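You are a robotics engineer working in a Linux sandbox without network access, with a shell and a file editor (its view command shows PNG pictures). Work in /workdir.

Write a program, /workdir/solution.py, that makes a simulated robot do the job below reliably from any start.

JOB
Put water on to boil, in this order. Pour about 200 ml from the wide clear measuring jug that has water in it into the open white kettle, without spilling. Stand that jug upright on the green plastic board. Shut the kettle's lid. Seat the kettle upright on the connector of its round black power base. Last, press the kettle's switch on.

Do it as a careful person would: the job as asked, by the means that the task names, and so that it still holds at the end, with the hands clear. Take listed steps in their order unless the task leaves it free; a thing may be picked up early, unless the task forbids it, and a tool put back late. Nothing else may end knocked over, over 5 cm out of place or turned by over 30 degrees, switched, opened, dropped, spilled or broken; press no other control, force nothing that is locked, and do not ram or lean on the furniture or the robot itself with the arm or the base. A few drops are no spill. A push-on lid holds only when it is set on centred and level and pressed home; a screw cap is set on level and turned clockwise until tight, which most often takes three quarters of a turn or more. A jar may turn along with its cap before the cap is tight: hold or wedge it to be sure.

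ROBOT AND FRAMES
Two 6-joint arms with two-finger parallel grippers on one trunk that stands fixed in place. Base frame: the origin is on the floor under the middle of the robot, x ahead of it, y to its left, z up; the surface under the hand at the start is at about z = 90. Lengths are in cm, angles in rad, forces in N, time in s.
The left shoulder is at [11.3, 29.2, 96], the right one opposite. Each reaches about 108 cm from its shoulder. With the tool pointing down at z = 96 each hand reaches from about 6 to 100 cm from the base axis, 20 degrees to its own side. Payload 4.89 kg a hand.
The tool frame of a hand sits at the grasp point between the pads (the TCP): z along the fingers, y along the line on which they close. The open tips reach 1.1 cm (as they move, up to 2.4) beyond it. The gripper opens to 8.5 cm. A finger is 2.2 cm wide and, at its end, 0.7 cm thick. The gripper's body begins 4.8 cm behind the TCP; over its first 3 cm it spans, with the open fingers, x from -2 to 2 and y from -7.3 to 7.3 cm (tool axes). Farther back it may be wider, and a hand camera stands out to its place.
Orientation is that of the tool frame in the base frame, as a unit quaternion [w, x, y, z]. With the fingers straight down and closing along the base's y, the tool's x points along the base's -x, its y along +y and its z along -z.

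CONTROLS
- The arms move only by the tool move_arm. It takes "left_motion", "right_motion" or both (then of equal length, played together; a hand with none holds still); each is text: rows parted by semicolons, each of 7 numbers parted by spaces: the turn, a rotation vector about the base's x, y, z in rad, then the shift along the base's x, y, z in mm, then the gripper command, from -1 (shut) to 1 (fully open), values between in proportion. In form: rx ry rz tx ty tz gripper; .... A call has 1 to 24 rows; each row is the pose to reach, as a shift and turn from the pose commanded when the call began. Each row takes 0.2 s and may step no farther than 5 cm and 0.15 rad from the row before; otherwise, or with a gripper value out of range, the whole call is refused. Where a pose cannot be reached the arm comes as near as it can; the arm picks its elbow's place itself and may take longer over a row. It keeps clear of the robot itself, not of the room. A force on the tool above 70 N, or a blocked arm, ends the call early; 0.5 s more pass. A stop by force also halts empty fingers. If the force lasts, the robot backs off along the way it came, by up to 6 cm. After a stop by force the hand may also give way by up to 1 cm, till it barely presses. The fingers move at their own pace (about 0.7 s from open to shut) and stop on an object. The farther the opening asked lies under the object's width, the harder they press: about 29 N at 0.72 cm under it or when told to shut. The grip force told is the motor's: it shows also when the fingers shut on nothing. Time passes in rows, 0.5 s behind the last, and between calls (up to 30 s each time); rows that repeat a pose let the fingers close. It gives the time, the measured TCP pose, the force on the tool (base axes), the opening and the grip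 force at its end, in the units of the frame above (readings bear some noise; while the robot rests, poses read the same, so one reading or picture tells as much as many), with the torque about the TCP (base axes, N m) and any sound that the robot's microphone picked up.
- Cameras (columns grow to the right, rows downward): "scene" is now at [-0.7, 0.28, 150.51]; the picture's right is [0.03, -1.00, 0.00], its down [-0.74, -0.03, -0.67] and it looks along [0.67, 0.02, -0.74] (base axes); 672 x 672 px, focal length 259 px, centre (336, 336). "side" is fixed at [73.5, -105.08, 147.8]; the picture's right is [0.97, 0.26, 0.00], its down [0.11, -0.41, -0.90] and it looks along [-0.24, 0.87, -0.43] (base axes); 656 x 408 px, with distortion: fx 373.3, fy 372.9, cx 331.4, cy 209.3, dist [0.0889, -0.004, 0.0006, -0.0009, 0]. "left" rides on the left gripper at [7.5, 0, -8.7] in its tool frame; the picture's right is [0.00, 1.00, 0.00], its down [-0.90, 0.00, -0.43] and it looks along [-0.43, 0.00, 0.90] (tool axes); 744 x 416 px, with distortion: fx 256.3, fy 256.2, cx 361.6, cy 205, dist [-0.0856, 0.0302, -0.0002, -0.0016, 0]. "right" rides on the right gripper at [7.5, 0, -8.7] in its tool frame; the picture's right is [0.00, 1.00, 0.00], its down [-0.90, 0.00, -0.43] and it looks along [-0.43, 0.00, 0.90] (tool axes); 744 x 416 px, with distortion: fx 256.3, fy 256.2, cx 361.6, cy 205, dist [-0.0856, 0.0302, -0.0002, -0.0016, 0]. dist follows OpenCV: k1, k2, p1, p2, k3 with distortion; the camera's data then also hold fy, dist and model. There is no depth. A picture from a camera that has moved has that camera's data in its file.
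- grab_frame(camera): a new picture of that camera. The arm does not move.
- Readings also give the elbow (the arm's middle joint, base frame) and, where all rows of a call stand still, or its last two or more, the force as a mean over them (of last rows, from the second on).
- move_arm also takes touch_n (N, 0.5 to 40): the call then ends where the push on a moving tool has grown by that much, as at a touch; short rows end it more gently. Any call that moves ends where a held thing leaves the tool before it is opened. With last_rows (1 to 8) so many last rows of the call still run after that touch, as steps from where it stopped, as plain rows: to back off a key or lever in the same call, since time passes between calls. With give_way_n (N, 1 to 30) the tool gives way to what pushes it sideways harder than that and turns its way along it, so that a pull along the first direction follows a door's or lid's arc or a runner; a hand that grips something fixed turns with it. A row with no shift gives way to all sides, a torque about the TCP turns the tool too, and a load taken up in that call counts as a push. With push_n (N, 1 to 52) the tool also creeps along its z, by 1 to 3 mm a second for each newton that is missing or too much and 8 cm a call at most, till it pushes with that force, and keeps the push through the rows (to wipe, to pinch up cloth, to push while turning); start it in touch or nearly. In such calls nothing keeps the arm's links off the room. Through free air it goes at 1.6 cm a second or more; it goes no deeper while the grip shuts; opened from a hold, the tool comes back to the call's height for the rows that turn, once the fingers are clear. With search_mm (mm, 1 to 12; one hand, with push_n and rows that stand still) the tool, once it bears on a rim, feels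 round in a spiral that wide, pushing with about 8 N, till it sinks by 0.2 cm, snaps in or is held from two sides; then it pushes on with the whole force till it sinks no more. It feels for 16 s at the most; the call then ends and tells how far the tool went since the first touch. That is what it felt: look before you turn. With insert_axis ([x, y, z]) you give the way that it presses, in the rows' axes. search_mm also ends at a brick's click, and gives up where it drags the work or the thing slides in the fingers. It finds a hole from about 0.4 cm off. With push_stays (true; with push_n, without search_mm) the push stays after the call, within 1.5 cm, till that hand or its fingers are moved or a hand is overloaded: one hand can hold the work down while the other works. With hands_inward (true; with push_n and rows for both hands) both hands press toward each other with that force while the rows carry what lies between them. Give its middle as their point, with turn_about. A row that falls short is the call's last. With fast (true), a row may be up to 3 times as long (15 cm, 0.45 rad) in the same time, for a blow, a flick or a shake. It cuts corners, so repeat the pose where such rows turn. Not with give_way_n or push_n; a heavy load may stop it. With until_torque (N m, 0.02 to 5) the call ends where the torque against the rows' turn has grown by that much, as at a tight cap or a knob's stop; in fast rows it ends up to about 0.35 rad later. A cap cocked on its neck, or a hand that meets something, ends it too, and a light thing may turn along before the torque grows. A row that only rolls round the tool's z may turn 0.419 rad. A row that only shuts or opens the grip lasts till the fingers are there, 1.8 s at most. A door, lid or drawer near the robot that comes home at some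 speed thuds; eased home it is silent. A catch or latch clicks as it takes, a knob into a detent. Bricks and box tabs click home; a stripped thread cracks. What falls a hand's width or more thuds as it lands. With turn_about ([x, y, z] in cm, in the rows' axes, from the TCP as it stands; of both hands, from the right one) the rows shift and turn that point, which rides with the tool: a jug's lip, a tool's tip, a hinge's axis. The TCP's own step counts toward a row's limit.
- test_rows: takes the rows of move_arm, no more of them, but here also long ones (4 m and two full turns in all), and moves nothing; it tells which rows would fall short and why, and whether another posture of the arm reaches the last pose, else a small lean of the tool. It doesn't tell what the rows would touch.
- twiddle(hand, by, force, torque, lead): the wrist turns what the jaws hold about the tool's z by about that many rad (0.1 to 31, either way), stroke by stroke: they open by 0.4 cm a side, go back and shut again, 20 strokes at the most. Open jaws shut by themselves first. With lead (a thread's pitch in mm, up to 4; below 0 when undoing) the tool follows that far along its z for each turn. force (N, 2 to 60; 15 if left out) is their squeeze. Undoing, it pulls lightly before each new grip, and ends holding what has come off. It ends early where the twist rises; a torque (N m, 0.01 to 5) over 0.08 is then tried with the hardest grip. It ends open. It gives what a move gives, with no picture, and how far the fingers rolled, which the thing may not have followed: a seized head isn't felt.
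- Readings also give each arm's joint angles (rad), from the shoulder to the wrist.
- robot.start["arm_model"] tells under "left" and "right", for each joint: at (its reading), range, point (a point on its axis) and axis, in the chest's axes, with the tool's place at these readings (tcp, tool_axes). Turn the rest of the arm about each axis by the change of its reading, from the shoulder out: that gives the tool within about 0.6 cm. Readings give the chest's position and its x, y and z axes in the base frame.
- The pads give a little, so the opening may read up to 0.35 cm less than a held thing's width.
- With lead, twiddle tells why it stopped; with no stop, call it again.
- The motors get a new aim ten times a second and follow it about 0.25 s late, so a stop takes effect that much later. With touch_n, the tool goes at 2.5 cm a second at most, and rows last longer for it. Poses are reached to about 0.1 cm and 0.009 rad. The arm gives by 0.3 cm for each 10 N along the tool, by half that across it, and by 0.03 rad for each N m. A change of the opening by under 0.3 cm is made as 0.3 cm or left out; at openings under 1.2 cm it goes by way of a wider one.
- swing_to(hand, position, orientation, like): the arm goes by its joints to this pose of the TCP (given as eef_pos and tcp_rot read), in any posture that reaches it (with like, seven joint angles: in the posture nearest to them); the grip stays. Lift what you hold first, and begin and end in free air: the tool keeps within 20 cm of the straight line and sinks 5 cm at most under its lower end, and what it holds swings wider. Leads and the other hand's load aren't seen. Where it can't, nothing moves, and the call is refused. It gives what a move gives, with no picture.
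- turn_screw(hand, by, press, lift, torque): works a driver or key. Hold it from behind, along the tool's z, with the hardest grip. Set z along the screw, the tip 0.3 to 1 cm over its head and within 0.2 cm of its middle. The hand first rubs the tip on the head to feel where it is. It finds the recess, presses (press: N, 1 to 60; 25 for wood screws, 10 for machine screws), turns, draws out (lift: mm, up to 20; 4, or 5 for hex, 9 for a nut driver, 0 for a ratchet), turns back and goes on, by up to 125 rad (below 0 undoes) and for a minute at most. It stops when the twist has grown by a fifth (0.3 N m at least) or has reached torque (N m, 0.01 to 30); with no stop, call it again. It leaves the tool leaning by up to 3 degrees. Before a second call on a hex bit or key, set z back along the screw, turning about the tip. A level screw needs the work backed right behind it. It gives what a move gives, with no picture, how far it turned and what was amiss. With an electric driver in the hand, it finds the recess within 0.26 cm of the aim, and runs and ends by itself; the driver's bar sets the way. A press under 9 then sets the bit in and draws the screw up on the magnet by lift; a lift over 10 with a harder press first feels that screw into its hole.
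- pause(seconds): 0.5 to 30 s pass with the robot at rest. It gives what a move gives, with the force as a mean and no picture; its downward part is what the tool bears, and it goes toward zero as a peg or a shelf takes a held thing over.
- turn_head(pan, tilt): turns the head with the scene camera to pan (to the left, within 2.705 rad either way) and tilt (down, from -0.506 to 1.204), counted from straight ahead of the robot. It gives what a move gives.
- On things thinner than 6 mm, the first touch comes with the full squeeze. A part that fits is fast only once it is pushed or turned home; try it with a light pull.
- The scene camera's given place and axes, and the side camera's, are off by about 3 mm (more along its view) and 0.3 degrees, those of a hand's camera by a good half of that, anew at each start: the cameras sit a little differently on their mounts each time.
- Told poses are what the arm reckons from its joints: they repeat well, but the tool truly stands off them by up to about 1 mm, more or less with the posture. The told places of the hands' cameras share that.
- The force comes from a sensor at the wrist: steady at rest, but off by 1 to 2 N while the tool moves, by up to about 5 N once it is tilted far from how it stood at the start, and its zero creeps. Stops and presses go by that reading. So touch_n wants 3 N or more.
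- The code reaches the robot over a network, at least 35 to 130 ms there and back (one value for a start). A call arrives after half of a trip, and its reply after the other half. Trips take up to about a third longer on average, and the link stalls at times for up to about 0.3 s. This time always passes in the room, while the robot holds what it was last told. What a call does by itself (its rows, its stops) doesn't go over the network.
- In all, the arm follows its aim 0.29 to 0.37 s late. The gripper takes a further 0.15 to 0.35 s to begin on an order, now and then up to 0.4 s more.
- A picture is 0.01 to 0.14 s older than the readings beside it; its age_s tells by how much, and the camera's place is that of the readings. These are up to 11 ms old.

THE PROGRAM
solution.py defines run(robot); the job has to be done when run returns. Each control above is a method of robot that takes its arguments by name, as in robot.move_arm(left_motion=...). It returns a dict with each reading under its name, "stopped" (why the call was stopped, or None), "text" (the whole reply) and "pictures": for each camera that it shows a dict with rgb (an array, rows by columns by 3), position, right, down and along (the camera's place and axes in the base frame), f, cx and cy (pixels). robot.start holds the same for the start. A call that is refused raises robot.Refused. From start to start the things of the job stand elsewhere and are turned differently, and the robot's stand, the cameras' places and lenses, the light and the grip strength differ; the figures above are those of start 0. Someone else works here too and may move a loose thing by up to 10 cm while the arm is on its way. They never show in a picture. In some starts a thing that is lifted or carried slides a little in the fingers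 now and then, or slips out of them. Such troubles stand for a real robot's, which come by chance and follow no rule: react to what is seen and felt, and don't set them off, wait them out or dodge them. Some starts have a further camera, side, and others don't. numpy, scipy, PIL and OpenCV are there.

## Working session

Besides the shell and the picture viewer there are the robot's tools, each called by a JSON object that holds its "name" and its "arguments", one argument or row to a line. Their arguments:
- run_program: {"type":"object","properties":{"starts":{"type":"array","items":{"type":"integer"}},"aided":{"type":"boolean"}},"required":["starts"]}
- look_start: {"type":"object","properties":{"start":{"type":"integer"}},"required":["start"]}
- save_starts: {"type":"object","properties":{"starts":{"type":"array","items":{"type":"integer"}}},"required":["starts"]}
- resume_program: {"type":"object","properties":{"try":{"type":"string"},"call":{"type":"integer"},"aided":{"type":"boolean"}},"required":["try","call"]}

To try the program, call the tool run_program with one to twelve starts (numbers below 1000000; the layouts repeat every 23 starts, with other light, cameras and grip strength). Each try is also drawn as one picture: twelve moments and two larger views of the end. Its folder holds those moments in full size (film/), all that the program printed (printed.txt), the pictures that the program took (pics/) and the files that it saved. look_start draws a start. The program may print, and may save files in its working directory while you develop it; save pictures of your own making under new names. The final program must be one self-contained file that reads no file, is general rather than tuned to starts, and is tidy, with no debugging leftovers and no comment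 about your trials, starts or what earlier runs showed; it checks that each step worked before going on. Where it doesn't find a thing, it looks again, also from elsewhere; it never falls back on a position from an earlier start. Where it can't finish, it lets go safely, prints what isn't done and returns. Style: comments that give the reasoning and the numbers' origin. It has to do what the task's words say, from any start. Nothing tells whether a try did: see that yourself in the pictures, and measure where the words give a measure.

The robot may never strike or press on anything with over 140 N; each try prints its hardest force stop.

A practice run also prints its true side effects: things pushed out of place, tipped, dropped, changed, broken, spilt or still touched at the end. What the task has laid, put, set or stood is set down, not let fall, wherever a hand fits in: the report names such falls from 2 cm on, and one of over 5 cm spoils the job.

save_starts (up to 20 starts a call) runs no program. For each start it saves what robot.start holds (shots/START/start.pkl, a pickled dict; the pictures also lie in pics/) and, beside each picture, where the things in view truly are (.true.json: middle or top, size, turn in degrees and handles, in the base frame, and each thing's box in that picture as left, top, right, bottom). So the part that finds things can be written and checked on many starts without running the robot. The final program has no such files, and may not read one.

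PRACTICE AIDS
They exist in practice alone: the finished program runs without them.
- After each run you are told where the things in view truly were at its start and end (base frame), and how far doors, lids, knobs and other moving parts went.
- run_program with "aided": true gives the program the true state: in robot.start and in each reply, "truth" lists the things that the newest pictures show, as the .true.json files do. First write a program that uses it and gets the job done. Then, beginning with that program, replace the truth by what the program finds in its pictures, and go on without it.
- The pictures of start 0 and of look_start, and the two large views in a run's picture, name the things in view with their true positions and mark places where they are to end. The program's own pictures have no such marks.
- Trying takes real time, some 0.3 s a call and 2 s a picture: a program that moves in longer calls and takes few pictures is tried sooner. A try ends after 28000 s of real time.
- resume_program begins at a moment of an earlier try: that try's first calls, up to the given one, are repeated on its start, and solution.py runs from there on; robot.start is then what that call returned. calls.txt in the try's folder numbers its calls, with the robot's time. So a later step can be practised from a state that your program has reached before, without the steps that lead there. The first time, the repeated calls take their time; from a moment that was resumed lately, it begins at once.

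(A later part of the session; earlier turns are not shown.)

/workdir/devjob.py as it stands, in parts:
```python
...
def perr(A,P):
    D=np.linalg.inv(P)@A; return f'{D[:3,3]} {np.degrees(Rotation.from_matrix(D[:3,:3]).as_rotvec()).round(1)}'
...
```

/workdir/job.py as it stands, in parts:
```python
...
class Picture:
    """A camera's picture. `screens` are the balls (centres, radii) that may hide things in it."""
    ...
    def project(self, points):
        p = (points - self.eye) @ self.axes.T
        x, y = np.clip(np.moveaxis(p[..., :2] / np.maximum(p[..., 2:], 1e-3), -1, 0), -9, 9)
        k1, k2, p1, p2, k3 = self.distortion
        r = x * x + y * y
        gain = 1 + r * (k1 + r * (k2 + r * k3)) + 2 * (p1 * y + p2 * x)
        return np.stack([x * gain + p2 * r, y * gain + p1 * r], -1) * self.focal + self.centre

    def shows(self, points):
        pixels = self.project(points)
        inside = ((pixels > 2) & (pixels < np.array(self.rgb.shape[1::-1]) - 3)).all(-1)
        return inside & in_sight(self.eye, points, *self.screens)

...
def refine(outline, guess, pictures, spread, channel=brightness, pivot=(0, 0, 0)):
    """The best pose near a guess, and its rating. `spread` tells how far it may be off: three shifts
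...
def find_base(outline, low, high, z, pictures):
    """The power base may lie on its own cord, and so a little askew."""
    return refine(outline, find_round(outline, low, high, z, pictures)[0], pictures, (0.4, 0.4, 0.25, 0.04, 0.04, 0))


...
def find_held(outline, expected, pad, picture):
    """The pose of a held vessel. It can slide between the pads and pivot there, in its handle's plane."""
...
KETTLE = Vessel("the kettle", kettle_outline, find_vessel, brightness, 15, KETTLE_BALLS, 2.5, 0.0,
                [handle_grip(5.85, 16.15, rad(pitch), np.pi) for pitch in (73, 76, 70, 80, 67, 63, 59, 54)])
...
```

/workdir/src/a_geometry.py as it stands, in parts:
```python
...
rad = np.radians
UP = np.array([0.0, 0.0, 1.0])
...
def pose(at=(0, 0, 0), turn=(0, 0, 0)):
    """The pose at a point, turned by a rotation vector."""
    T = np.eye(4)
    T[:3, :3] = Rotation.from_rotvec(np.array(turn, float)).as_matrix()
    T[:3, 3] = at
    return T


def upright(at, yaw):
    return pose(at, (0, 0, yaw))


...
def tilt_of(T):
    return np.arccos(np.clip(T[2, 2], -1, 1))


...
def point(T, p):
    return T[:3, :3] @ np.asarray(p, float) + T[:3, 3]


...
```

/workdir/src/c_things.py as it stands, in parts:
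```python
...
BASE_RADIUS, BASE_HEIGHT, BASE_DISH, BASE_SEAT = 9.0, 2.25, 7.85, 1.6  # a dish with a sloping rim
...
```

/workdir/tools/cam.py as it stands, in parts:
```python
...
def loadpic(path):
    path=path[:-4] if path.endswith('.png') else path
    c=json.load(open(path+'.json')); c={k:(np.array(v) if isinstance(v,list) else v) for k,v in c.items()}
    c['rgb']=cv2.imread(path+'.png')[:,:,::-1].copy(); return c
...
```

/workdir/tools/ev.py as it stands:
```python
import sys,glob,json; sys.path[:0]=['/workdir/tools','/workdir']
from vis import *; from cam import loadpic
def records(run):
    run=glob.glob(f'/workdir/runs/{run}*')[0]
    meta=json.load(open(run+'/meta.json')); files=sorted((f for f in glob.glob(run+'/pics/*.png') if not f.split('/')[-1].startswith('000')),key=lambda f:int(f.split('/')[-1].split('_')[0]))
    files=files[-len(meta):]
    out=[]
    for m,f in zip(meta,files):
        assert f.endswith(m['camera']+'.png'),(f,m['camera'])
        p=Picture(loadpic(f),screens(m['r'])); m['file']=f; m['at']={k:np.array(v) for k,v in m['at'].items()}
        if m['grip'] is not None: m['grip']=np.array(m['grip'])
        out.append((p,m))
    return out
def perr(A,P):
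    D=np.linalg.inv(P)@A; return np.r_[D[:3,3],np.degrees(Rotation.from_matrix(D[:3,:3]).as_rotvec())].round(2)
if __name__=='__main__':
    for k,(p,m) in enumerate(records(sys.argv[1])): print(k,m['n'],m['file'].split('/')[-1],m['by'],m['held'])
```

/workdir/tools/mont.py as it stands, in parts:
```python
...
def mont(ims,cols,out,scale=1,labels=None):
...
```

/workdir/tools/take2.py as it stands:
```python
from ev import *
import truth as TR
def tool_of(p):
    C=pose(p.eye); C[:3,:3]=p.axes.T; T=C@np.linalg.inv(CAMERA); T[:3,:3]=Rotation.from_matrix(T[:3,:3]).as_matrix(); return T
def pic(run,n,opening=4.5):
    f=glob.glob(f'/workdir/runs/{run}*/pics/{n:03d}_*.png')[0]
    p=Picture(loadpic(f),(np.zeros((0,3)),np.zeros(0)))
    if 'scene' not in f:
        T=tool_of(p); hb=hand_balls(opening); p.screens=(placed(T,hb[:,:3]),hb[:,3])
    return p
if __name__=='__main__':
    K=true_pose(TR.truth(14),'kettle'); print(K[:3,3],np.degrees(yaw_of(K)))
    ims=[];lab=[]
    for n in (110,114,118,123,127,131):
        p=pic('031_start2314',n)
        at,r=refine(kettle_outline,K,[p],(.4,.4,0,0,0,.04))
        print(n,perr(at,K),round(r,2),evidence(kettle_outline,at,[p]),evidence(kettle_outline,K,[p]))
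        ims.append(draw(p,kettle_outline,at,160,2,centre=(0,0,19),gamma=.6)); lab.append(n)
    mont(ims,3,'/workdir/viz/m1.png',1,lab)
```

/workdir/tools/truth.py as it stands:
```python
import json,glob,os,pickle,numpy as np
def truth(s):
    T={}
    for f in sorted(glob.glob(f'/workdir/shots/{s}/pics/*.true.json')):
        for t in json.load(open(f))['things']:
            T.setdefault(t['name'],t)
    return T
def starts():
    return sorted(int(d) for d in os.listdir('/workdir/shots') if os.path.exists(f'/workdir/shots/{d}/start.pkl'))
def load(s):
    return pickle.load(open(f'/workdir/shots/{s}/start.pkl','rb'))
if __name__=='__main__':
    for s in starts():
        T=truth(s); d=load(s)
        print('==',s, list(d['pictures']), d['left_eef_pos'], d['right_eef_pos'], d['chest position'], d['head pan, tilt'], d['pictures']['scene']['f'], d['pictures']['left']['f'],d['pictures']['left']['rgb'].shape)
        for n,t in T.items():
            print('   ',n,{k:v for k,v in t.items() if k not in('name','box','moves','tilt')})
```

{"name": "run_program", "arguments": {
  "starts": [6914,6920,6922,6919,6900,6901,6902,6903,6904,6905,6906,6909],
  "aided": false
}}

```text
start 6914: the program ran to its end; ended at 360 s after 146 calls; force stops 0; side effects: none; picture: runs/038_start6914/film.png
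truly, at the start (base frame, cm): measuring jug middle [45.3, -0.9, 97.2], turned -87.0 degrees; kettle middle [52.4, 22.5, 99.8], turned -5.0 degrees; plastic board middle [50.4, -34.3, 90.5], turned 99.0 degrees; kettle lid middle [54.6, 22.4, 115.6], turned to 81.8 degrees (shut 0.0, open 82.0); kettle base middle [103.3, 17.6, 91.1], turned -145.0 degrees; kettle switch middle [54.0, 12.7, 92.2], turned to 0.0 degrees (shut 0.0, open 14.0)
truly, at the end (base frame, cm): measuring jug middle [48.7, -33.6, 98.3], turned 150.0 degrees; kettle middle [100.7, 17.1, 101.4], turned -170.0 degrees; plastic board middle [50.4, -34.3, 90.5], turned 99.0 degrees; kettle lid middle [103.5, 17.6, 111.5], turned to -0.0 degrees (shut 0.0, open 82.0); kettle base middle [103.3, 17.6, 91.1], turned -145.0 degrees; kettle switch middle [96.7, 26.1, 92.9], turned to 14.0 degrees (shut 0.0, open 14.0)
truly, parts that move: kettle lid turns from 0 (shut) to 82 (open) degrees: 81.8 at the start, -0 to 81.8 on the way, -0 at the end; kettle switch turns from 0 (shut) to 14 (open) degrees: 0 at the start, 0 to 14 on the way, 14 at the end; top drawer slides from 0 (shut) to 420 (open) mm: 0 at the start, 0 to 0 on the way, 0 at the end; dial turns from 0 (shut) to 355 (open) degrees: 0 at the start, 0 to 0 on the way, 0 at the end; blender speed dial turns from 0 (shut) to 120 (open) degrees: 0 at the start, 0 to 0 on the way, 0 at the end; blender drive turns from 0 (shut) to 180 (open) degrees: 0 at the start, 0 to 0 on the way, 0 at the end; kitchen scale tare button slides from 0 (shut) to 2 (open) mm: -0 at the start, -0 to -0 on the way, -0 at the end
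Poured about 210 of 288 ml.
The kettle is on.

start 6920: the program ran to its end; ended at 345 s after 140 calls; force stops 0; side effects: none; picture: runs/038_start6920/film.png
truly, at the start (base frame, cm): measuring jug middle [41.2, 16.6, 97.2], turned 122.0 degrees; kettle middle [46.1, 41.9, 99.8], turned 112.0 degrees; plastic board middle [48.8, -31.0, 90.5], turned -90.0 degrees; kettle lid middle [45.3, 43.9, 115.6], turned to 81.8 degrees (shut 0.0, open 82.0); kettle base middle [97.6, 26.3, 91.1], turned 96.0 degrees; kettle switch middle [54.2, 47.7, 92.2], turned to 0.0 degrees (shut 0.0, open 14.0)
truly, at the end (base frame, cm): measuring jug middle [49.6, -30.2, 98.3], turned 45.0 degrees; kettle middle [94.7, 25.1, 101.4], turned -159.0 degrees; plastic board middle [48.8, -31.0, 90.5], turned -90.0 degrees; kettle lid middle [97.4, 26.1, 111.5], turned to -0.0 degrees (shut 0.0, open 82.0); kettle base middle [97.6, 26.3, 91.1], turned 96.0 degrees; kettle switch middle [89.2, 33.3, 92.9], turned to 14.0 degrees (shut 0.0, open 14.0)
truly, parts that move: kettle lid turns from 0 (shut) to 82 (open) degrees: 81.8 at the start, -0 to 81.8 on the way, -0 at the end; kettle switch turns from 0 (shut) to 14 (open) degrees: 0 at the start, 0 to 14 on the way, 14 at the end; dial turns from 0 (shut) to 355 (open) degrees: 0 at the start, 0 to 0 on the way, 0 at the end; blender speed dial turns from 0 (shut) to 120 (open) degrees: 0 at the start, 0 to 0 on the way, 0 at the end; top drawer slides from 0 (shut) to 420 (open) mm: 0 at the start, 0 to 0 on the way, 0 at the end; second drawer slides from 0 (shut) to 420 (open) mm: 0 at the start, 0 to 0 on the way, 0 at the end; kitchen scale tare button slides from 0 (shut) to 2 (open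) mm: -0 at the start, -0 to -0 on the way, -0 at the end; blender drive turns from 0 (shut) to 180 (open) degrees: 0 at the start, 0 to 0 on the way, 0 at the end
Going on from a new look: the jug has slid in the fingers.
Going on from a new look: the kettle has been moved.
Going on from a new look: the kettle has been moved.
Poured about 206 of 278 ml.
Going on from a new look: the kettle has slid in the fingers.
The kettle is on.

start 6922: the program ran to its end; ended at 344 s after 134 calls; force stops 0; side effects: none; picture: runs/038_start6922/film.png
truly, at the start (base frame, cm): measuring jug middle [44.9, -0.1, 97.2], turned 133.0 degrees; kettle middle [45.6, 41.2, 99.8], turned 128.0 degrees; plastic board middle [48.8, -36.0, 90.5], turned -90.0 degrees; kettle lid middle [44.2, 42.8, 115.6], turned to 81.8 degrees (shut 0.0, open 82.0); kettle base middle [96.8, 11.4, 91.1], turned -73.0 degrees; kettle switch middle [51.6, 49.0, 92.2], turned to 0.0 degrees (shut 0.0, open 14.0)
truly, at the end (base frame, cm): measuring jug middle [47.6, -34.7, 98.3], turned 136.0 degrees; kettle middle [93.7, 11.5, 101.4], turned -180.0 degrees; plastic board middle [48.8, -36.0, 90.5], turned -90.0 degrees; kettle lid middle [96.5, 11.4, 111.5], turned to -0.0 degrees (shut 0.0, open 82.0); kettle base middle [96.8, 11.4, 91.1], turned -73.0 degrees; kettle switch middle [91.3, 21.0, 92.9], turned to 14.0 degrees (shut 0.0, open 14.0)
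truly, parts that move: kettle lid turns from 0 (shut) to 82 (open) degrees: 81.8 at the start, -0 to 81.8 on the way, -0 at the end; kettle switch turns from 0 (shut) to 14 (open) degrees: 0 at the start, 0 to 14 on the way, 14 at the end; top drawer slides from 0 (shut) to 420 (open) mm: 0 at the start, 0 to 0 on the way, 0 at the end; dial turns from 0 (shut) to 355 (open) degrees: 0 at the start, 0 to 0 on the way, 0 at the end; blender speed dial turns from 0 (shut) to 120 (open) degrees: 0 at the start, 0 to 0 on the way, 0 at the end; kitchen scale tare button slides from 0 (shut) to 2 (open) mm: -0 at the start, -0 to -0 on the way, -0 at the end; blender drive turns from 0 (shut) to 180 (open) degrees: 0 at the start, 0 to 0 on the way, 0 at the end
Poured about 208 of 288 ml.
The kettle is on.

start 6919: the program ran to its end; ended at 321 s after 129 calls; force stops 0; side effects: none; picture: runs/038_start6919/film.png
truly, at the start (base frame, cm): measuring jug middle [42.8, 0.1, 97.2], turned 2.0 degrees; kettle middle [44.2, 49.2, 99.8], turned 73.0 degrees; plastic board middle [48.8, -36.0, 90.5], turned -90.0 degrees; kettle lid middle [44.8, 51.3, 115.6], turned to 81.8 degrees (shut 0.0, open 82.0); kettle base middle [95.1, 6.0, 91.1], turned 83.0 degrees; kettle switch middle [54.2, 48.7, 92.2], turned to 0.0 degrees (shut 0.0, open 14.0)
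truly, at the end (base frame, cm): measuring jug middle [49.5, -34.4, 98.3], turned 61.0 degrees; kettle middle [92.4, 5.9, 101.4], turned -179.0 degrees; plastic board middle [48.8, -36.0, 90.5], turned -90.0 degrees; kettle lid middle [95.2, 5.9, 111.5], turned to -0.0 degrees (shut 0.0, open 82.0); kettle base middle [95.1, 6.0, 91.1], turned 83.0 degrees; kettle switch middle [89.9, 15.4, 92.9], turned to 14.0 degrees (shut 0.0, open 14.0)
truly, parts that move: kettle lid turns from 0 (shut) to 82 (open) degrees: 81.8 at the start, -0 to 81.8 on the way, -0 at the end; kettle switch turns from 0 (shut) to 14 (open) degrees: 0 at the start, 0 to 14 on the way, 14 at the end; dial turns from 0 (shut) to 355 (open) degrees: 0 at the start, 0 to 0 on the way, 0 at the end; top drawer slides from 0 (shut) to 420 (open) mm: 0 at the start, 0 to 0 on the way, 0 at the end; blender speed dial turns from 0 (shut) to 120 (open) degrees: 0 at the start, 0 to 0 on the way, 0 at the end; second drawer slides from 0 (shut) to 420 (open) mm: 0 at the start, 0 to 0 on the way, 0 at the end; kitchen scale tare button slides from 0 (shut) to 2 (open) mm: -0 at the start, -0 to -0 on the way, -0 at the end
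Poured about 206 of 240 ml.
The kettle is on.

start 6900: the program ran to its end; ended at 311 s after 119 calls; force stops 0; side effects: none; picture: runs/038_start6900/film.png
truly, at the start (base frame, cm): measuring jug middle [39.3, 2.1, 97.2], turned -85.0 degrees; kettle middle [47.4, 36.9, 99.8], turned 110.0 degrees; plastic board middle [44.0, -36.7, 90.5], turned -93.0 degrees; kettle lid middle [46.6, 38.9, 115.6], turned to 81.8 degrees (shut 0.0, open 82.0); kettle base middle [98.9, 17.9, 91.1], turned 24.0 degrees; kettle switch middle [55.6, 42.4, 92.2], turned to 0.0 degrees (shut 0.0, open 14.0)
truly, at the end (base frame, cm): measuring jug middle [42.4, -35.4, 98.3], turned 136.0 degrees; kettle middle [95.8, 16.8, 101.4], turned -160.0 degrees; plastic board middle [44.0, -36.7, 90.5], turned -93.0 degrees; kettle lid middle [98.4, 17.8, 111.5], turned to -0.0 degrees (shut 0.0, open 82.0); kettle base middle [98.9, 17.9, 91.1], turned 24.0 degrees; kettle switch middle [90.3, 25.0, 92.9], turned to 14.0 degrees (shut 0.0, open 14.0)
truly, parts that move: kettle lid turns from 0 (shut) to 82 (open) degrees: 81.8 at the start, -0 to 81.8 on the way, -0 at the end; kettle switch turns from 0 (shut) to 14 (open) degrees: 0 at the start, 0 to 14 on the way, 14 at the end; dial turns from 0 (shut) to 355 (open) degrees: 0 at the start, 0 to 0 on the way, 0 at the end; top drawer slides from 0 (shut) to 420 (open) mm: 0 at the start, 0 to 0 on the way, 0 at the end; kitchen scale tare button slides from 0 (shut) to 2 (open) mm: -0 at the start, -0 to -0 on the way, -0 at the end; blender speed dial turns from 0 (shut) to 120 (open) degrees: 0 at the start, 0 to 0 on the way, 0 at the end; blender drive turns from 0 (shut) to 180 (open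) degrees: 0 at the start, 0 to 0 on the way, 0 at the end
Poured about 198 of 262 ml.
The kettle is on.

start 6901: the program ran to its end; ended at 322 s after 128 calls; force stops 0; side effects: none; picture: runs/038_start6901/film.png
truly, at the start (base frame, cm): measuring jug middle [42.9, 1.3, 97.2], turned -33.0 degrees; kettle middle [47.7, 24.7, 99.8], turned 94.0 degrees; plastic board middle [44.3, -34.1, 90.5], turned -91.0 degrees; kettle lid middle [47.5, 26.9, 115.6], turned to 81.8 degrees (shut 0.0, open 82.0); kettle base middle [97.3, 11.8, 91.1], turned -172.0 degrees; kettle switch middle [57.2, 27.8, 92.2], turned to 0.0 degrees (shut 0.0, open 14.0)
truly, at the end (base frame, cm): measuring jug middle [43.1, -29.0, 98.3], turned 137.0 degrees; kettle middle [94.4, 11.3, 101.4], turned -170.0 degrees; plastic board middle [44.3, -34.1, 90.5], turned -91.0 degrees; kettle lid middle [97.2, 11.7, 111.5], turned to -0.0 degrees (shut 0.0, open 82.0); kettle base middle [97.3, 11.8, 91.1], turned -172.0 degrees; kettle switch middle [90.5, 20.3, 92.9], turned to 14.0 degrees (shut 0.0, open 14.0)
truly, parts that move: kettle lid turns from 0 (shut) to 82 (open) degrees: 81.8 at the start, -0 to 81.8 on the way, -0 at the end; kettle switch turns from 0 (shut) to 14 (open) degrees: 0 at the start, 0 to 14 on the way, 14 at the end; top drawer slides from 0 (shut) to 420 (open) mm: 0 at the start, 0 to 0 on the way, 0 at the end; dial turns from 0 (shut) to 355 (open) degrees: 0 at the start, 0 to 0 on the way, 0 at the end; blender speed dial turns from 0 (shut) to 120 (open) degrees: 0 at the start, 0 to 0 on the way, 0 at the end; blender drive turns from 0 (shut) to 180 (open) degrees: 0 at the start, 0 to 0 on the way, 0 at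 the end
Poured about 210 of 270 ml.
Going on from a new look: the jug has slid in the fingers.
The kettle is on.

start 6902: the program ran to its end; ended at 407 s after 149 calls; force stops 0; side effects: none; picture: runs/038_start6902/film.png
truly, at the start (base frame, cm): measuring jug middle [39.9, 8.7, 97.2], turned -150.0 degrees; kettle middle [44.3, 38.0, 99.8], turned -98.0 degrees; plastic board middle [43.8, -36.0, 90.5], turned -90.0 degrees; kettle lid middle [44.1, 35.8, 115.6], turned to 81.8 degrees (shut 0.0, open 82.0); kettle base middle [93.6, 4.2, 91.1], turned 86.0 degrees; kettle switch middle [34.4, 36.9, 92.2], turned to 0.0 degrees (shut 0.0, open 14.0)
truly, at the end (base frame, cm): measuring jug middle [42.7, -34.2, 98.3], turned 105.0 degrees; kettle middle [90.6, 3.6, 101.4], turned -170.0 degrees; plastic board middle [43.8, -36.0, 90.5], turned -90.0 degrees; kettle lid middle [93.4, 4.0, 111.5], turned to -0.0 degrees (shut 0.0, open 82.0); kettle base middle [93.6, 4.2, 91.1], turned 86.0 degrees; kettle switch middle [86.7, 12.7, 92.9], turned to 13.4 degrees (shut 0.0, open 14.0)
truly, parts that move: kettle lid turns from 0 (shut) to 82 (open) degrees: 81.8 at the start, -0 to 81.8 on the way, -0 at the end; kettle switch turns from 0 (shut) to 14 (open) degrees: 0 at the start, 0 to 14 on the way, 13.4 at the end; spray bottle trigger turns from 0 (shut) to 20 (open) degrees: -0 at the start, -0 to -0 on the way, -0 at the end; dial turns from 0 (shut) to 355 (open) degrees: 0 at the start, 0 to 0 on the way, 0 at the end; blender speed dial turns from 0 (shut) to 120 (open) degrees: 0 at the start, 0 to 0 on the way, 0 at the end; blender drive turns from 0 (shut) to 180 (open) degrees: 0 at the start, 0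 to 0 on the way, 0 at the end; kitchen scale tare button slides from 0 (shut) to 2 (open) mm: -0 at the start, -0 to -0 on the way, -0 at the end; top drawer slides from 0 (shut) to 420 (open) mm: 0 at the start, 0 to 0 on the way, 0 at the end
Poured about 198 of 248 ml.
The kettle is on.

start 6903: the program ran to its end; ended at 401 s after 160 calls; force stops 0; side effects: none; picture: runs/038_start6903/film.png
truly, at the start (base frame, cm): measuring jug middle [49.2, 14.1, 97.2], turned -67.0 degrees; kettle middle [47.4, 53.6, 99.8], turned 67.0 degrees; plastic board middle [50.2, -29.0, 90.5], turned -90.0 degrees; kettle lid middle [48.2, 55.6, 115.6], turned to 81.8 degrees (shut 0.0, open 82.0); kettle base middle [98.6, 11.1, 91.1], turned 163.0 degrees; kettle switch middle [57.3, 52.1, 92.2], turned to 0.0 degrees (shut 0.0, open 14.0)
truly, at the end (base frame, cm): measuring jug middle [51.2, -28.1, 98.3], turned 45.0 degrees; kettle middle [95.0, 11.6, 101.7], turned 179.0 degrees; plastic board middle [50.2, -29.0, 90.5], turned -90.0 degrees; kettle lid middle [96.9, 11.6, 112.0], turned to -0.0 degrees (shut 0.0, open 82.0); kettle base middle [98.6, 11.1, 91.1], turned 164.0 degrees; kettle switch middle [93.5, 21.0, 92.9], turned to 14.0 degrees (shut 0.0, open 14.0)
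truly, parts that move: kettle lid turns from 0 (shut) to 82 (open) degrees: 81.8 at the start, -0 to 81.8 on the way, -0 at the end; kettle switch turns from 0 (shut) to 14 (open) degrees: 0 at the start, 0 to 14 on the way, 14 at the end; dial turns from 0 (shut) to 355 (open) degrees: 0 at the start, 0 to 0 on the way, 0 at the end; top drawer slides from 0 (shut) to 420 (open) mm: 0 at the start, 0 to 0 on the way, 0 at the end; blender speed dial turns from 0 (shut) to 120 (open) degrees: 0 at the start, 0 to 0 on the way, 0 at the end; second drawer slides from 0 (shut) to 420 (open) mm: 0 at the start, 0 to 0 on the way, 0 at the end; kitchen scale tare button slides from 0 (shut) to 2 (open) mm: -0 at the start, -0 to -0 on the way, -0 at the end
Going on from a new look: the jug has slid in the fingers.
Going on from a new look: the jug has slid in the fingers.
Poured about 200 of 246 ml.
Going on from a new look: the kettle has slid in the fingers.
Going on from a new look: the kettle has slid in the fingers.
The kettle is on.

start 6904: the program ran to its end; ended at 307 s after 121 calls; force stops 0; side effects: none; picture: runs/038_start6904/film.png
truly, at the start (base frame, cm): measuring jug middle [49.9, -11.6, 97.2], turned 174.0 degrees; kettle middle [49.4, 23.2, 99.8], turned 100.0 degrees; plastic board middle [53.8, -41.0, 90.5], turned -90.0 degrees; kettle lid middle [49.0, 25.3, 115.6], turned to 81.8 degrees (shut 0.0, open 82.0); kettle base middle [98.0, 3.8, 91.1], turned -90.0 degrees; kettle switch middle [58.5, 27.2, 92.2], turned to 0.0 degrees (shut 0.0, open 14.0)
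truly, at the end (base frame, cm): measuring jug middle [52.8, -41.1, 98.3], turned 151.0 degrees; kettle middle [95.3, 4.3, 101.4], turned 170.0 degrees; plastic board middle [53.8, -41.0, 90.5], turned -90.0 degrees; kettle lid middle [98.0, 3.8, 111.5], turned to -0.0 degrees (shut 0.0, open 82.0); kettle base middle [98.0, 3.8, 91.1], turned -90.0 degrees; kettle switch middle [94.7, 14.1, 92.9], turned to 14.0 degrees (shut 0.0, open 14.0)
truly, parts that move: kettle lid turns from 0 (shut) to 82 (open) degrees: 81.8 at the start, -0 to 81.8 on the way, -0 at the end; kettle switch turns from 0 (shut) to 14 (open) degrees: 0 at the start, 0 to 14 on the way, 14 at the end; top drawer slides from 0 (shut) to 420 (open) mm: 0 at the start, 0 to 0 on the way, 0 at the end; dial turns from 0 (shut) to 355 (open) degrees: 0 at the start, 0 to 0 on the way, 0 at the end; blender speed dial turns from 0 (shut) to 120 (open) degrees: 0 at the start, 0 to 0 on the way, 0 at the end; blender drive turns from 0 (shut) to 180 (open) degrees: 0 at the start, 0 to 0 on the way, 0 at the end; kitchen scale tare button slides from 0 (shut) to 2 (open) mm: -0 at the start, -0 to -0 on the way, -0 at the end
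Poured about 198 of 250 ml.
The kettle is on.

start 6905: the program ran to its end; ended at 405 s after 150 calls; force stops 0; side effects: none; picture: runs/038_start6905/film.png
truly, at the start (base frame, cm): measuring jug middle [41.0, -15.0, 97.2], turned 171.0 degrees; kettle middle [46.5, 23.5, 99.8], turned -37.0 degrees; plastic board middle [46.1, -46.1, 90.5], turned -92.0 degrees; kettle lid middle [48.3, 22.2, 115.6], turned to 82.0 degrees (shut 0.0, open 82.0); kettle base middle [98.9, 15.8, 91.1], turned 173.0 degrees; kettle switch middle [42.7, 14.3, 92.2], turned to 0.0 degrees (shut 0.0, open 14.0)
truly, at the end (base frame, cm): measuring jug middle [46.2, -44.5, 98.3], turned 76.0 degrees; kettle middle [96.4, 15.2, 101.6], turned -169.0 degrees; plastic board middle [46.1, -46.1, 90.5], turned -92.0 degrees; kettle lid middle [98.4, 15.7, 111.9], turned to -0.0 degrees (shut 0.0, open 82.0); kettle base middle [98.9, 15.8, 91.1], turned 173.0 degrees; kettle switch middle [92.8, 24.1, 92.9], turned to 14.0 degrees (shut 0.0, open 14.0)
truly, parts that move: kettle lid turns from 0 (shut) to 82 (open) degrees: 82 at the start, -0 to 82 on the way, -0 at the end; kettle switch turns from 0 (shut) to 14 (open) degrees: 0 at the start, 0 to 14 on the way, 14 at the end; top drawer slides from 0 (shut) to 420 (open) mm: 0 at the start, 0 to 0 on the way, 0 at the end; dial turns from 0 (shut) to 355 (open) degrees: 0 at the start, 0 to 0 on the way, 0 at the end; blender speed dial turns from 0 (shut) to 120 (open) degrees: 0 at the start, 0 to 0 on the way, 0 at the end; blender drive turns from 0 (shut) to 180 (open) degrees: 0 at the start, 0 to 0 on the way, 0 at the end; kitchen scale tare button slides from 0 (shut) to 2 (open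) mm: -0 at the start, -0 to -0 on the way, -0 at the end; second drawer slides from 0 (shut) to 420 (open) mm: 0 at the start, 0 to 0 on the way, 0 at the end
Poured about 198 of 248 ml.
The kettle is on.

start 6906: the program ran to its end; ended at 471 s after 178 calls; force stops 0; side effects: none; picture: runs/038_start6906/film.png
truly, at the start (base frame, cm): measuring jug middle [43.8, 12.4, 97.2], turned -18.0 degrees; kettle middle [46.4, 41.4, 99.8], turned 179.0 degrees; plastic board middle [44.4, -29.9, 90.5], turned -91.0 degrees; kettle lid middle [44.2, 41.4, 115.6], turned to 81.8 degrees (shut 0.0, open 82.0); kettle base middle [92.8, 11.2, 91.1], turned -76.0 degrees; kettle switch middle [44.1, 51.1, 92.2], turned to 0.0 degrees (shut 0.0, open 14.0)
truly, at the end (base frame, cm): measuring jug middle [45.3, -28.6, 98.3], turned 45.0 degrees; kettle middle [89.8, 11.2, 101.4], turned -180.0 degrees; plastic board middle [44.4, -29.9, 90.5], turned -91.0 degrees; kettle lid middle [92.6, 11.2, 111.5], turned to -0.0 degrees (shut 0.0, open 82.0); kettle base middle [92.8, 11.2, 91.1], turned -76.0 degrees; kettle switch middle [87.4, 20.7, 92.9], turned to 14.0 degrees (shut 0.0, open 14.0)
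truly, parts that move: kettle lid turns from 0 (shut) to 82 (open) degrees: 81.8 at the start, -0 to 81.8 on the way, -0 at the end; kettle switch turns from 0 (shut) to 14 (open) degrees: 0 at the start, 0 to 14 on the way, 14 at the end; dial turns from 0 (shut) to 355 (open) degrees: 0 at the start, 0 to 0 on the way, 0 at the end; blender speed dial turns from 0 (shut) to 120 (open) degrees: 0 at the start, 0 to 0 on the way, 0 at the end; top drawer slides from 0 (shut) to 420 (open) mm: 0 at the start, 0 to 0 on the way, 0 at the end; blender drive turns from 0 (shut) to 180 (open) degrees: 0 at the start, 0 to 0 on the way, 0 at the end; second drawer slides from 0 (shut) to 420 (open) mm: 0 at the start, 0 to 0 on the way, 0 at the end; kitchen scale tare button slides from 0 (shut) to 2 (open) mm: -0 at the start, -0 to -0 on the way, -0 at the end
Going on from a new look: the jug has slipped out of the fingers.
Going on from a new look: the jug has slid in the fingers.
Poured about 206 of 256 ml.
Going on from a new look: the kettle has slid in the fingers.
The kettle is on.

start 6909: the program ran to its end; ended at 456 s after 158 calls; force stops 0; side effects: none; picture: runs/038_start6909/film.png
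truly, at the start (base frame, cm): measuring jug middle [46.8, 1.3, 97.2], turned 164.0 degrees; kettle middle [44.2, 30.9, 99.8], turned -84.0 degrees; plastic board middle [47.5, -40.9, 90.5], turned -92.0 degrees; kettle lid middle [44.5, 28.7, 115.6], turned to 81.8 degrees (shut 0.0, open 82.0); kettle base middle [97.6, 7.5, 91.1], turned -152.0 degrees; kettle switch middle [34.8, 27.6, 92.2], turned to 0.0 degrees (shut 0.0, open 14.0); used side plate middle [73.0, -27.0, 91.0], turned -90.0 degrees; porridge bowl middle [70.5, -6.5, 93.4], turned -90.0 degrees; used mug middle [81.0, -43.5, 94.7], turned -140.0 degrees
truly, at the end (base frame, cm): measuring jug middle [46.4, -39.7, 98.3], turned 136.0 degrees; kettle middle [94.4, 6.9, 101.4], turned -170.0 degrees; plastic board middle [47.5, -40.9, 90.5], turned -92.0 degrees; kettle lid middle [97.2, 7.3, 111.5], turned to -0.0 degrees (shut 0.0, open 82.0); kettle base middle [97.6, 7.5, 91.1], turned -152.0 degrees; kettle switch middle [90.4, 15.8, 92.9], turned to 14.0 degrees (shut 0.0, open 14.0)
truly, parts that move: kettle lid turns from 0 (shut) to 82 (open) degrees: 81.8 at the start, -0 to 81.8 on the way, -0 at the end; kettle switch turns from 0 (shut) to 14 (open) degrees: 0 at the start, 0 to 14 on the way, 14 at the end; dial turns from 0 (shut) to 355 (open) degrees: 0 at the start, 0 to 0 on the way, 0 at the end; blender speed dial turns from 0 (shut) to 120 (open) degrees: 0 at the start, 0 to 0 on the way, 0 at the end; blender drive turns from 0 (shut) to 180 (open) degrees: 0 at the start, 0 to 0 on the way, 0 at the end; kitchen scale tare button slides from 0 (shut) to 2 (open) mm: -0 at the start, -0 to -0 on the way, -0 at the end; top drawer slides from 0 (shut) to 420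 (open) mm: 0 at the start, 0 to 0 on the way, 0 at the end
Going on from a new look: the jug has slid in the fingers.
Poured about 200 of 246 ml.
Going on from a new look: the jug has slid in the fingers.
Going on from a new look: the kettle has slid in the fingers.
The kettle is on.
```

View /workdir/runs/038_start6903/film.png

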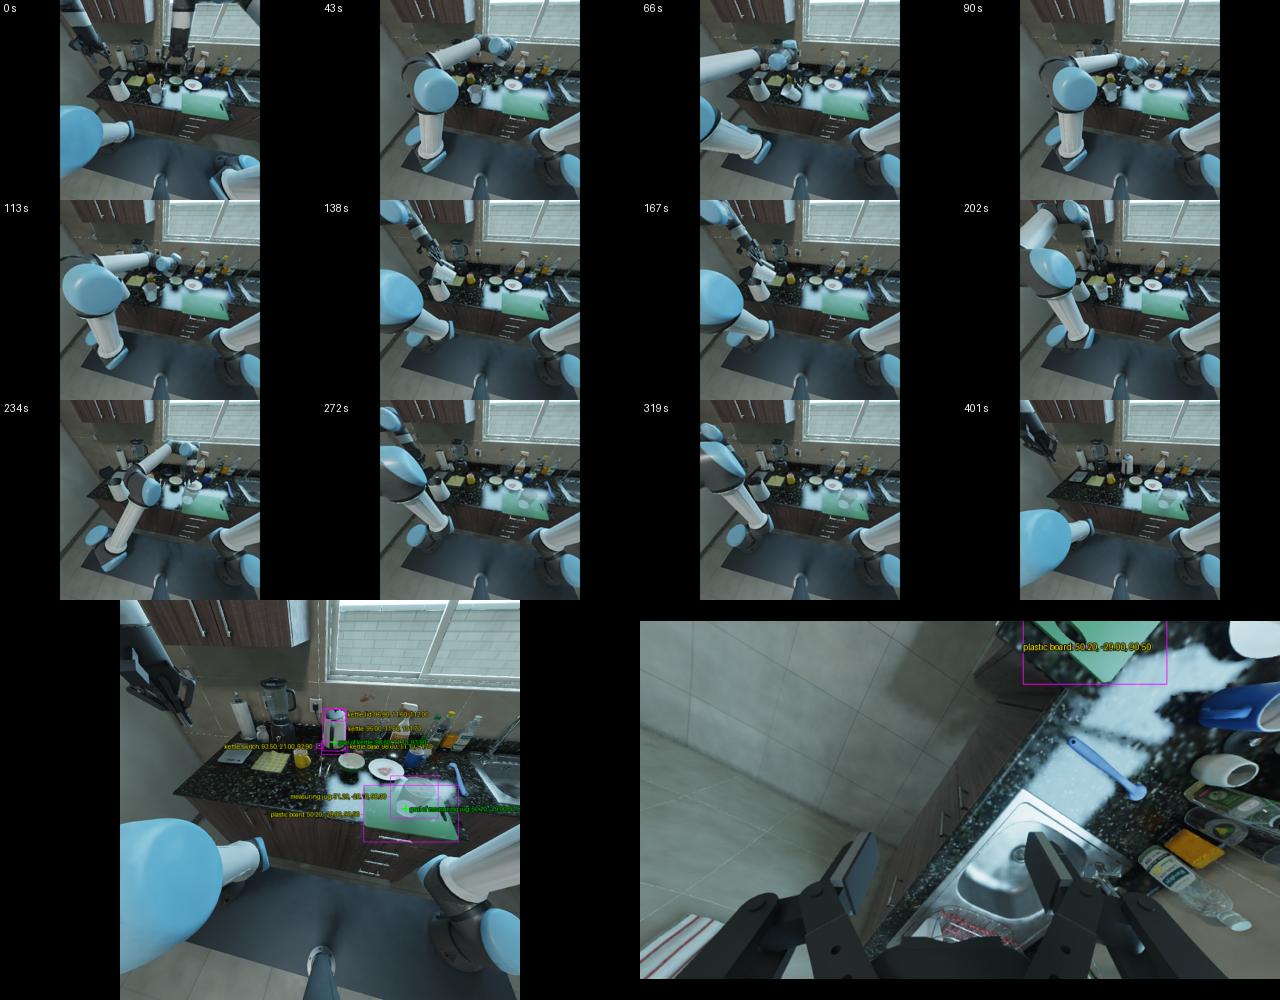

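View /workdir/runs/038_start6906/film.png

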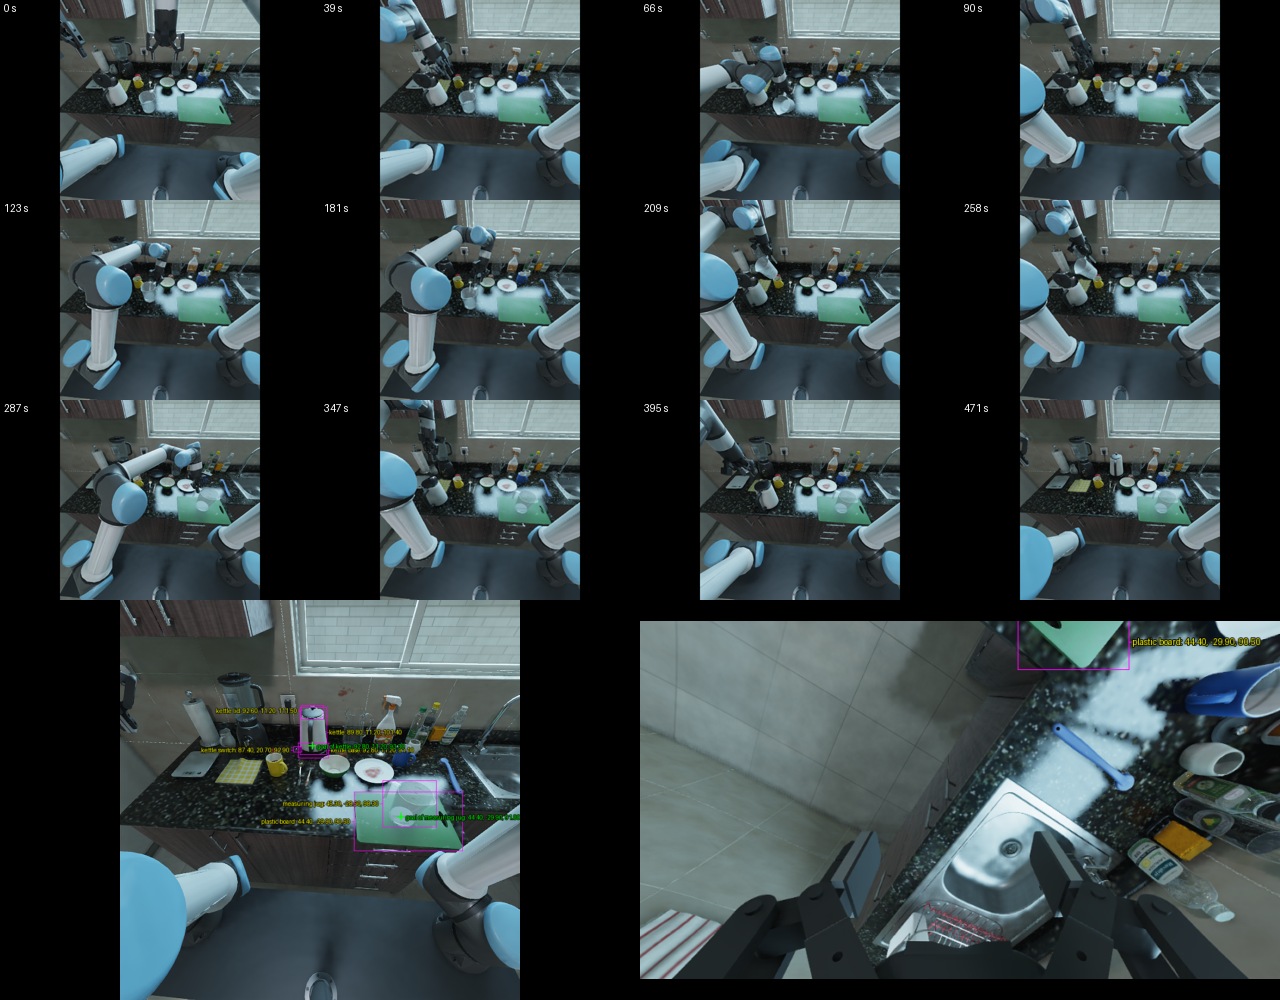

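```bash
cd /workdir; for s in 6902 6903 6905 6906; do echo $s $(ls runs/038_start$s/pics/*.png | tail -6 | xargs -n1 basename); done; ls runs/038_start6902 runs/038_start6902/film
```

```text
6902 149_left.png 151_left.png 153_left.png 156_left.png 161_left.png 165_left.png
6903 167_left.png 169_left.png 171_left.png 173_left.png 179_left.png 182_left.png
6905 151_left.png 153_left.png 155_left.png 157_left.png 163_left.png 166_left.png
6906 186_left.png 188_left.png 190_left.png 192_left.png 198_left.png 201_left.png
runs/038_start6902:
calls.txt
film
film.png
pics
printed.txt
solution.py

runs/038_start6902/film:
00_0s.png
01_66s.png
02_92s.png
03_120s.png
04_138s.png
05_164s.png
06_202s.png
07_244s.png
08_264s.png
09_304s.png
10_347s.png
11_407s.png
```

```bash
cd /workdir; for s in 6903 6905; do ls runs/038_start$s/pics/*.png | tail -16 | xargs -n1 basename | tr '\n' ' '; echo; done; cat > tools/basepic.py <<'EOF'
"""The wrist picture of the bare base (closest to it), and the last two pictures, for each run."""
import sys,glob,json; sys.path[:0]=['/workdir/tools','/workdir']
from vis import *; from cam import loadpic
ims=[];lab=[]
for a in sys.argv[1:]:
    run,x,y=a.split(','); c=np.array([float(x),float(y),92.])
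    fs=sorted(glob.glob(f'/workdir/runs/{run}/pics/*_left.png')+glob.glob(f'/workdir/runs/{run}/pics/*_right.png'),key=lambda f:int(f.split('/')[-1].split('_')[0]))
    P=[(f,Picture(loadpic(f),(np.zeros((0,3)),np.zeros(0)))) for f in fs]
    near=[(f,p) for f,p in P if np.linalg.norm(p.eye-c)<42 and p.shows(c[None])[0]]
    for f,p in [near[0],near[1],near[-2]]:
        u,v=p.project(c[None])[0].astype(int); im=cv2.copyMakeBorder(cv2.imread(f),200,200,200,200,0)[v+80:v+320,u+70:u+330]
        ims.append(cv2.resize((255*(im/255)**.55).astype(np.uint8),None,fx=1.7,fy=1.7,interpolation=cv2.INTER_CUBIC)); lab.append(run[-4:]+' '+f.split('/')[-1][:3])
mont(ims,3,'/workdir/viz/m1.png',1,lab)
EOF
cd tools; python basepic.py 038_start6903,98.6,11.1 038_start6905,98.9,15.8 038_start6902,93.6,4.2
```

```text
138_left.png 141_left.png 145_left.png 148_left.png 149_scene.png 153_left.png 157_left.png 160_left.png 162_left.png 164_left.png 167_left.png 169_left.png 171_left.png 173_left.png 179_left.png 182_left.png 
117_left.png 123_left.png 126_left.png 130_right.png 136_left.png 138_left.png 139_scene.png 142_left.png 145_left.png 148_left.png 151_left.png 153_left.png 155_left.png 157_left.png 163_left.png 166_left.png 
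```

View /workdir/viz/m1.png

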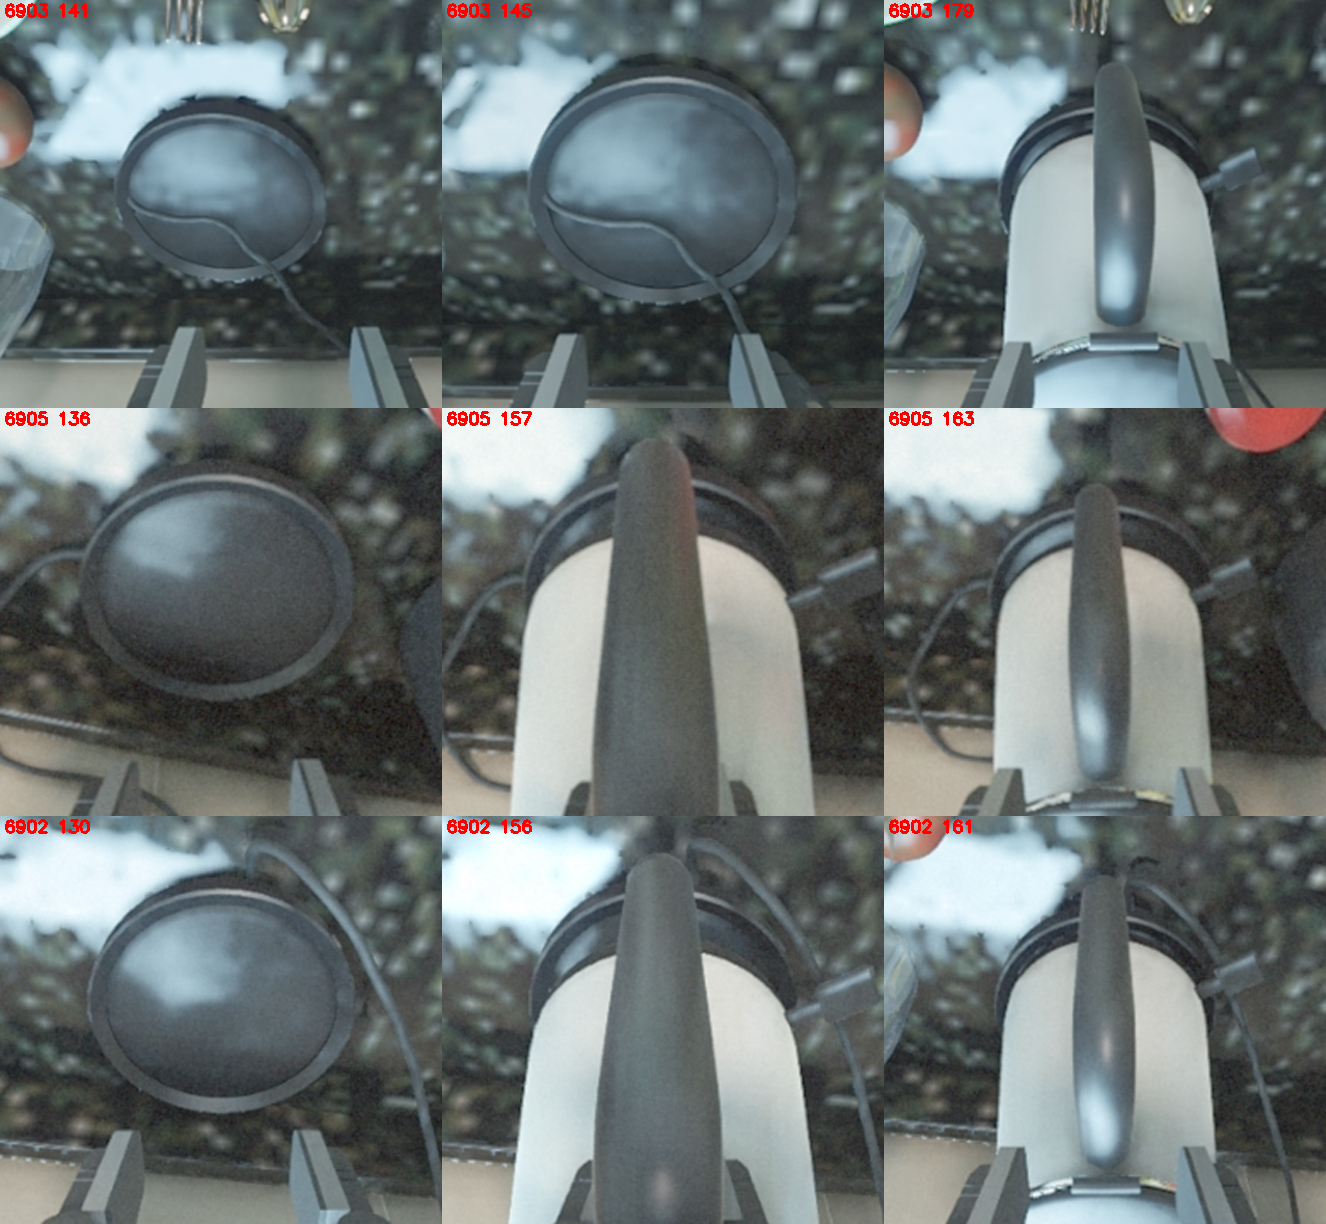

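```bash
cd /workdir/tools; cat > seat1.py <<'EOF'
from take2 import *
B=pose((98.9,15.8,90))
for n in (130,136):
    p=pic('038_start6905',n)
    at,r=find_base(base_outline,B[:2,3]-12,B[:2,3]+12,90,[p])
    print(n,p.eye.round(1),perr(at,B),round(r,2),'seat',point(at,BASE_SEAT*UP)-point(B,BASE_SEAT*UP))
    for z in (89.7,90,90.3):
        a,r=refine(base_outline,pose((98.9,15.8,z)),[p],(.4,.4,0,0,0,0)); print('   level at',z,perr(a,B),round(r,3))
for n in (148,151,153,155,157,163):
    p=pic('038_start6905',n,2.4); T=tool_of(p); g=KETTLE.grips[0]
    best=max((find_held(kettle_outline,T@np.linalg.inv(g),g[:3,3],p) for g in KETTLE.grips[:1]),key=rating) if n<160 else refine(kettle_outline,upright((98.9,15.8,91.6),rad(-169)),[p],(.4,.4,.3,.04,.04,.04))
    at=best[0]; G=np.linalg.inv(at)@T
    print(n,at[:3,3].round(2),round(np.degrees(tilt_of(at)),1),round(best[1],2),'grip',G[:3,3].round(2),round(np.degrees(np.arcsin(-G[2,2])),1))
EOF
OMP_NUM_THREADS=1 python seat1.py
```

```text
130 [ 80.1 -14.  126.6] [-0.17 -0.04  0.03  0.78 -0.5   0.  ] 0.29 seat [-0.19 -0.07  0.03]
   level at 89.7 [-0.11  0.16 -0.3   0.    0.    0.  ] 0.185
   level at 90 [-0.21 -0.04  0.    0.    0.    0.  ] 0.239
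   level at 90.3 [-0.3  -0.29  0.3   0.    0.    0.  ] 0.272
136 [ 81.2   9.3 115.2] [-0.08 -0.33  0.04  0.13 -0.06  0.  ] 0.33 seat [-0.08 -0.33  0.04]
   level at 89.7 [ 0.36 -0.17 -0.3   0.    0.    0.  ] 0.29
   level at 90 [-0.07 -0.32  0.    0.    0.    0.  ] 0.33
   level at 90.3 [-0.2  -0.37  0.3   0.    0.    0.  ] 0.294
148 [44.22 25.89 92.68] 0.6 0.45 grip [ 7.89 -0.19 16.59] 63.5
151 [ 47.04  24.65 104.37] 1.0 0.43 grip [ 7.79 -0.18 16.8 ] 63.8
153 [ 65.61  17.29 104.57] 0.3 0.46 grip [ 7.93 -0.19 16.49] 62.6
155 [ 84.91  15.39 104.45] 0.2 0.46 grip [ 7.9  -0.17 16.48] 62.3
157 [98.39 15.4  94.34] 1.1 0.46 grip [ 8.04 -0.18 16.68] 61.4
163 [99.75 15.37 92.1 ] 2.3 0.46 grip [12.36 -0.11 24.15] 63.8
```

```bash
cd /workdir/tools; cat > seat2.py <<'EOF'
from take2 import *
ims=[];lab=[]
for n in (148,151,153,155,157):
    p=pic('038_start6905',n,2.4); T=tool_of(p); g=KETTLE.grips[5]
    out=[]
    for dx in (0,.2,-.2):
        at,r=find_held(kettle_outline,T@np.linalg.inv(g)@pose((dx,0,0)),g[:3,3],p)
        out.append((perr(at,T@np.linalg.inv(g))[[0,1,2,4]].tolist(),round(r,3)))
    print(n,out)
    im=cv2.imread(glob.glob(f'/workdir/runs/038_start6905/pics/{n}_left.png')[0])[60:330,250:480]
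    ims.append(cv2.resize((255*(im/255)**.7).astype(np.uint8),None,fx=1.4,fy=1.4)); lab.append(n)
mont(ims,5,'/workdir/viz/m1.png',1,lab)
EOF
OMP_NUM_THREADS=1 python seat2.py; tail -22 ../runs/038_start6905/calls.txt | tr '\n' ';'
```

```text
148 [([-0.08, 0.43, -0.39, -0.38], np.float64(0.482)), ([-0.09, 0.43, -0.39, -0.28], np.float64(0.483)), ([-0.07, 0.43, -0.39, -0.48], np.float64(0.483))]
151 [([-0.03, 0.46, -0.44, -0.3], np.float64(0.459)), ([-0.02, 0.46, -0.44, -0.32], np.float64(0.458)), ([-0.01, 0.46, -0.43, -0.43], np.float64(0.465))]
153 [([0.08, 0.45, -0.45, -0.95], np.float64(0.481)), ([0.05, 0.45, -0.46, -0.61], np.float64(0.469)), ([0.08, 0.45, -0.46, -1.01], np.float64(0.481))]
155 [([0.17, 0.47, -0.52, -1.04], np.float64(0.493)), ([0.17, 0.47, -0.52, -0.99], np.float64(0.499)), ([0.19, 0.47, -0.51, -1.11], np.float64(0.495))]
157 [([0.37, 0.46, -0.61, -1.78], np.float64(0.476)), ([0.39, 0.45, -0.58, -1.91], np.float64(0.477)), ([0.36, 0.46, -0.62, -1.73], np.float64(0.479))]
129 348.1 s grab_frame;130 351.7 s move_arm;131 351.8 s grab_frame;132 355.5 s move_arm;133 355.6 s grab_frame;134 359.7 s move_arm;135 359.8 s grab_frame;136 363.3 s move_arm;137 363.3 s grab_frame;138 365.8 s move_arm;139 370.0 s move_arm;140 372.1 s move_arm;141 374.6 s move_arm;142 374.7 s grab_frame;143 378.8 s move_arm;144 382.4 s move_arm;145 382.4 s grab_frame;146 388.8 s move_arm;147 394.6 s move_arm;148 396.9 s move_arm;149 399.4 s pause;150 404.7 s move_arm;
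```

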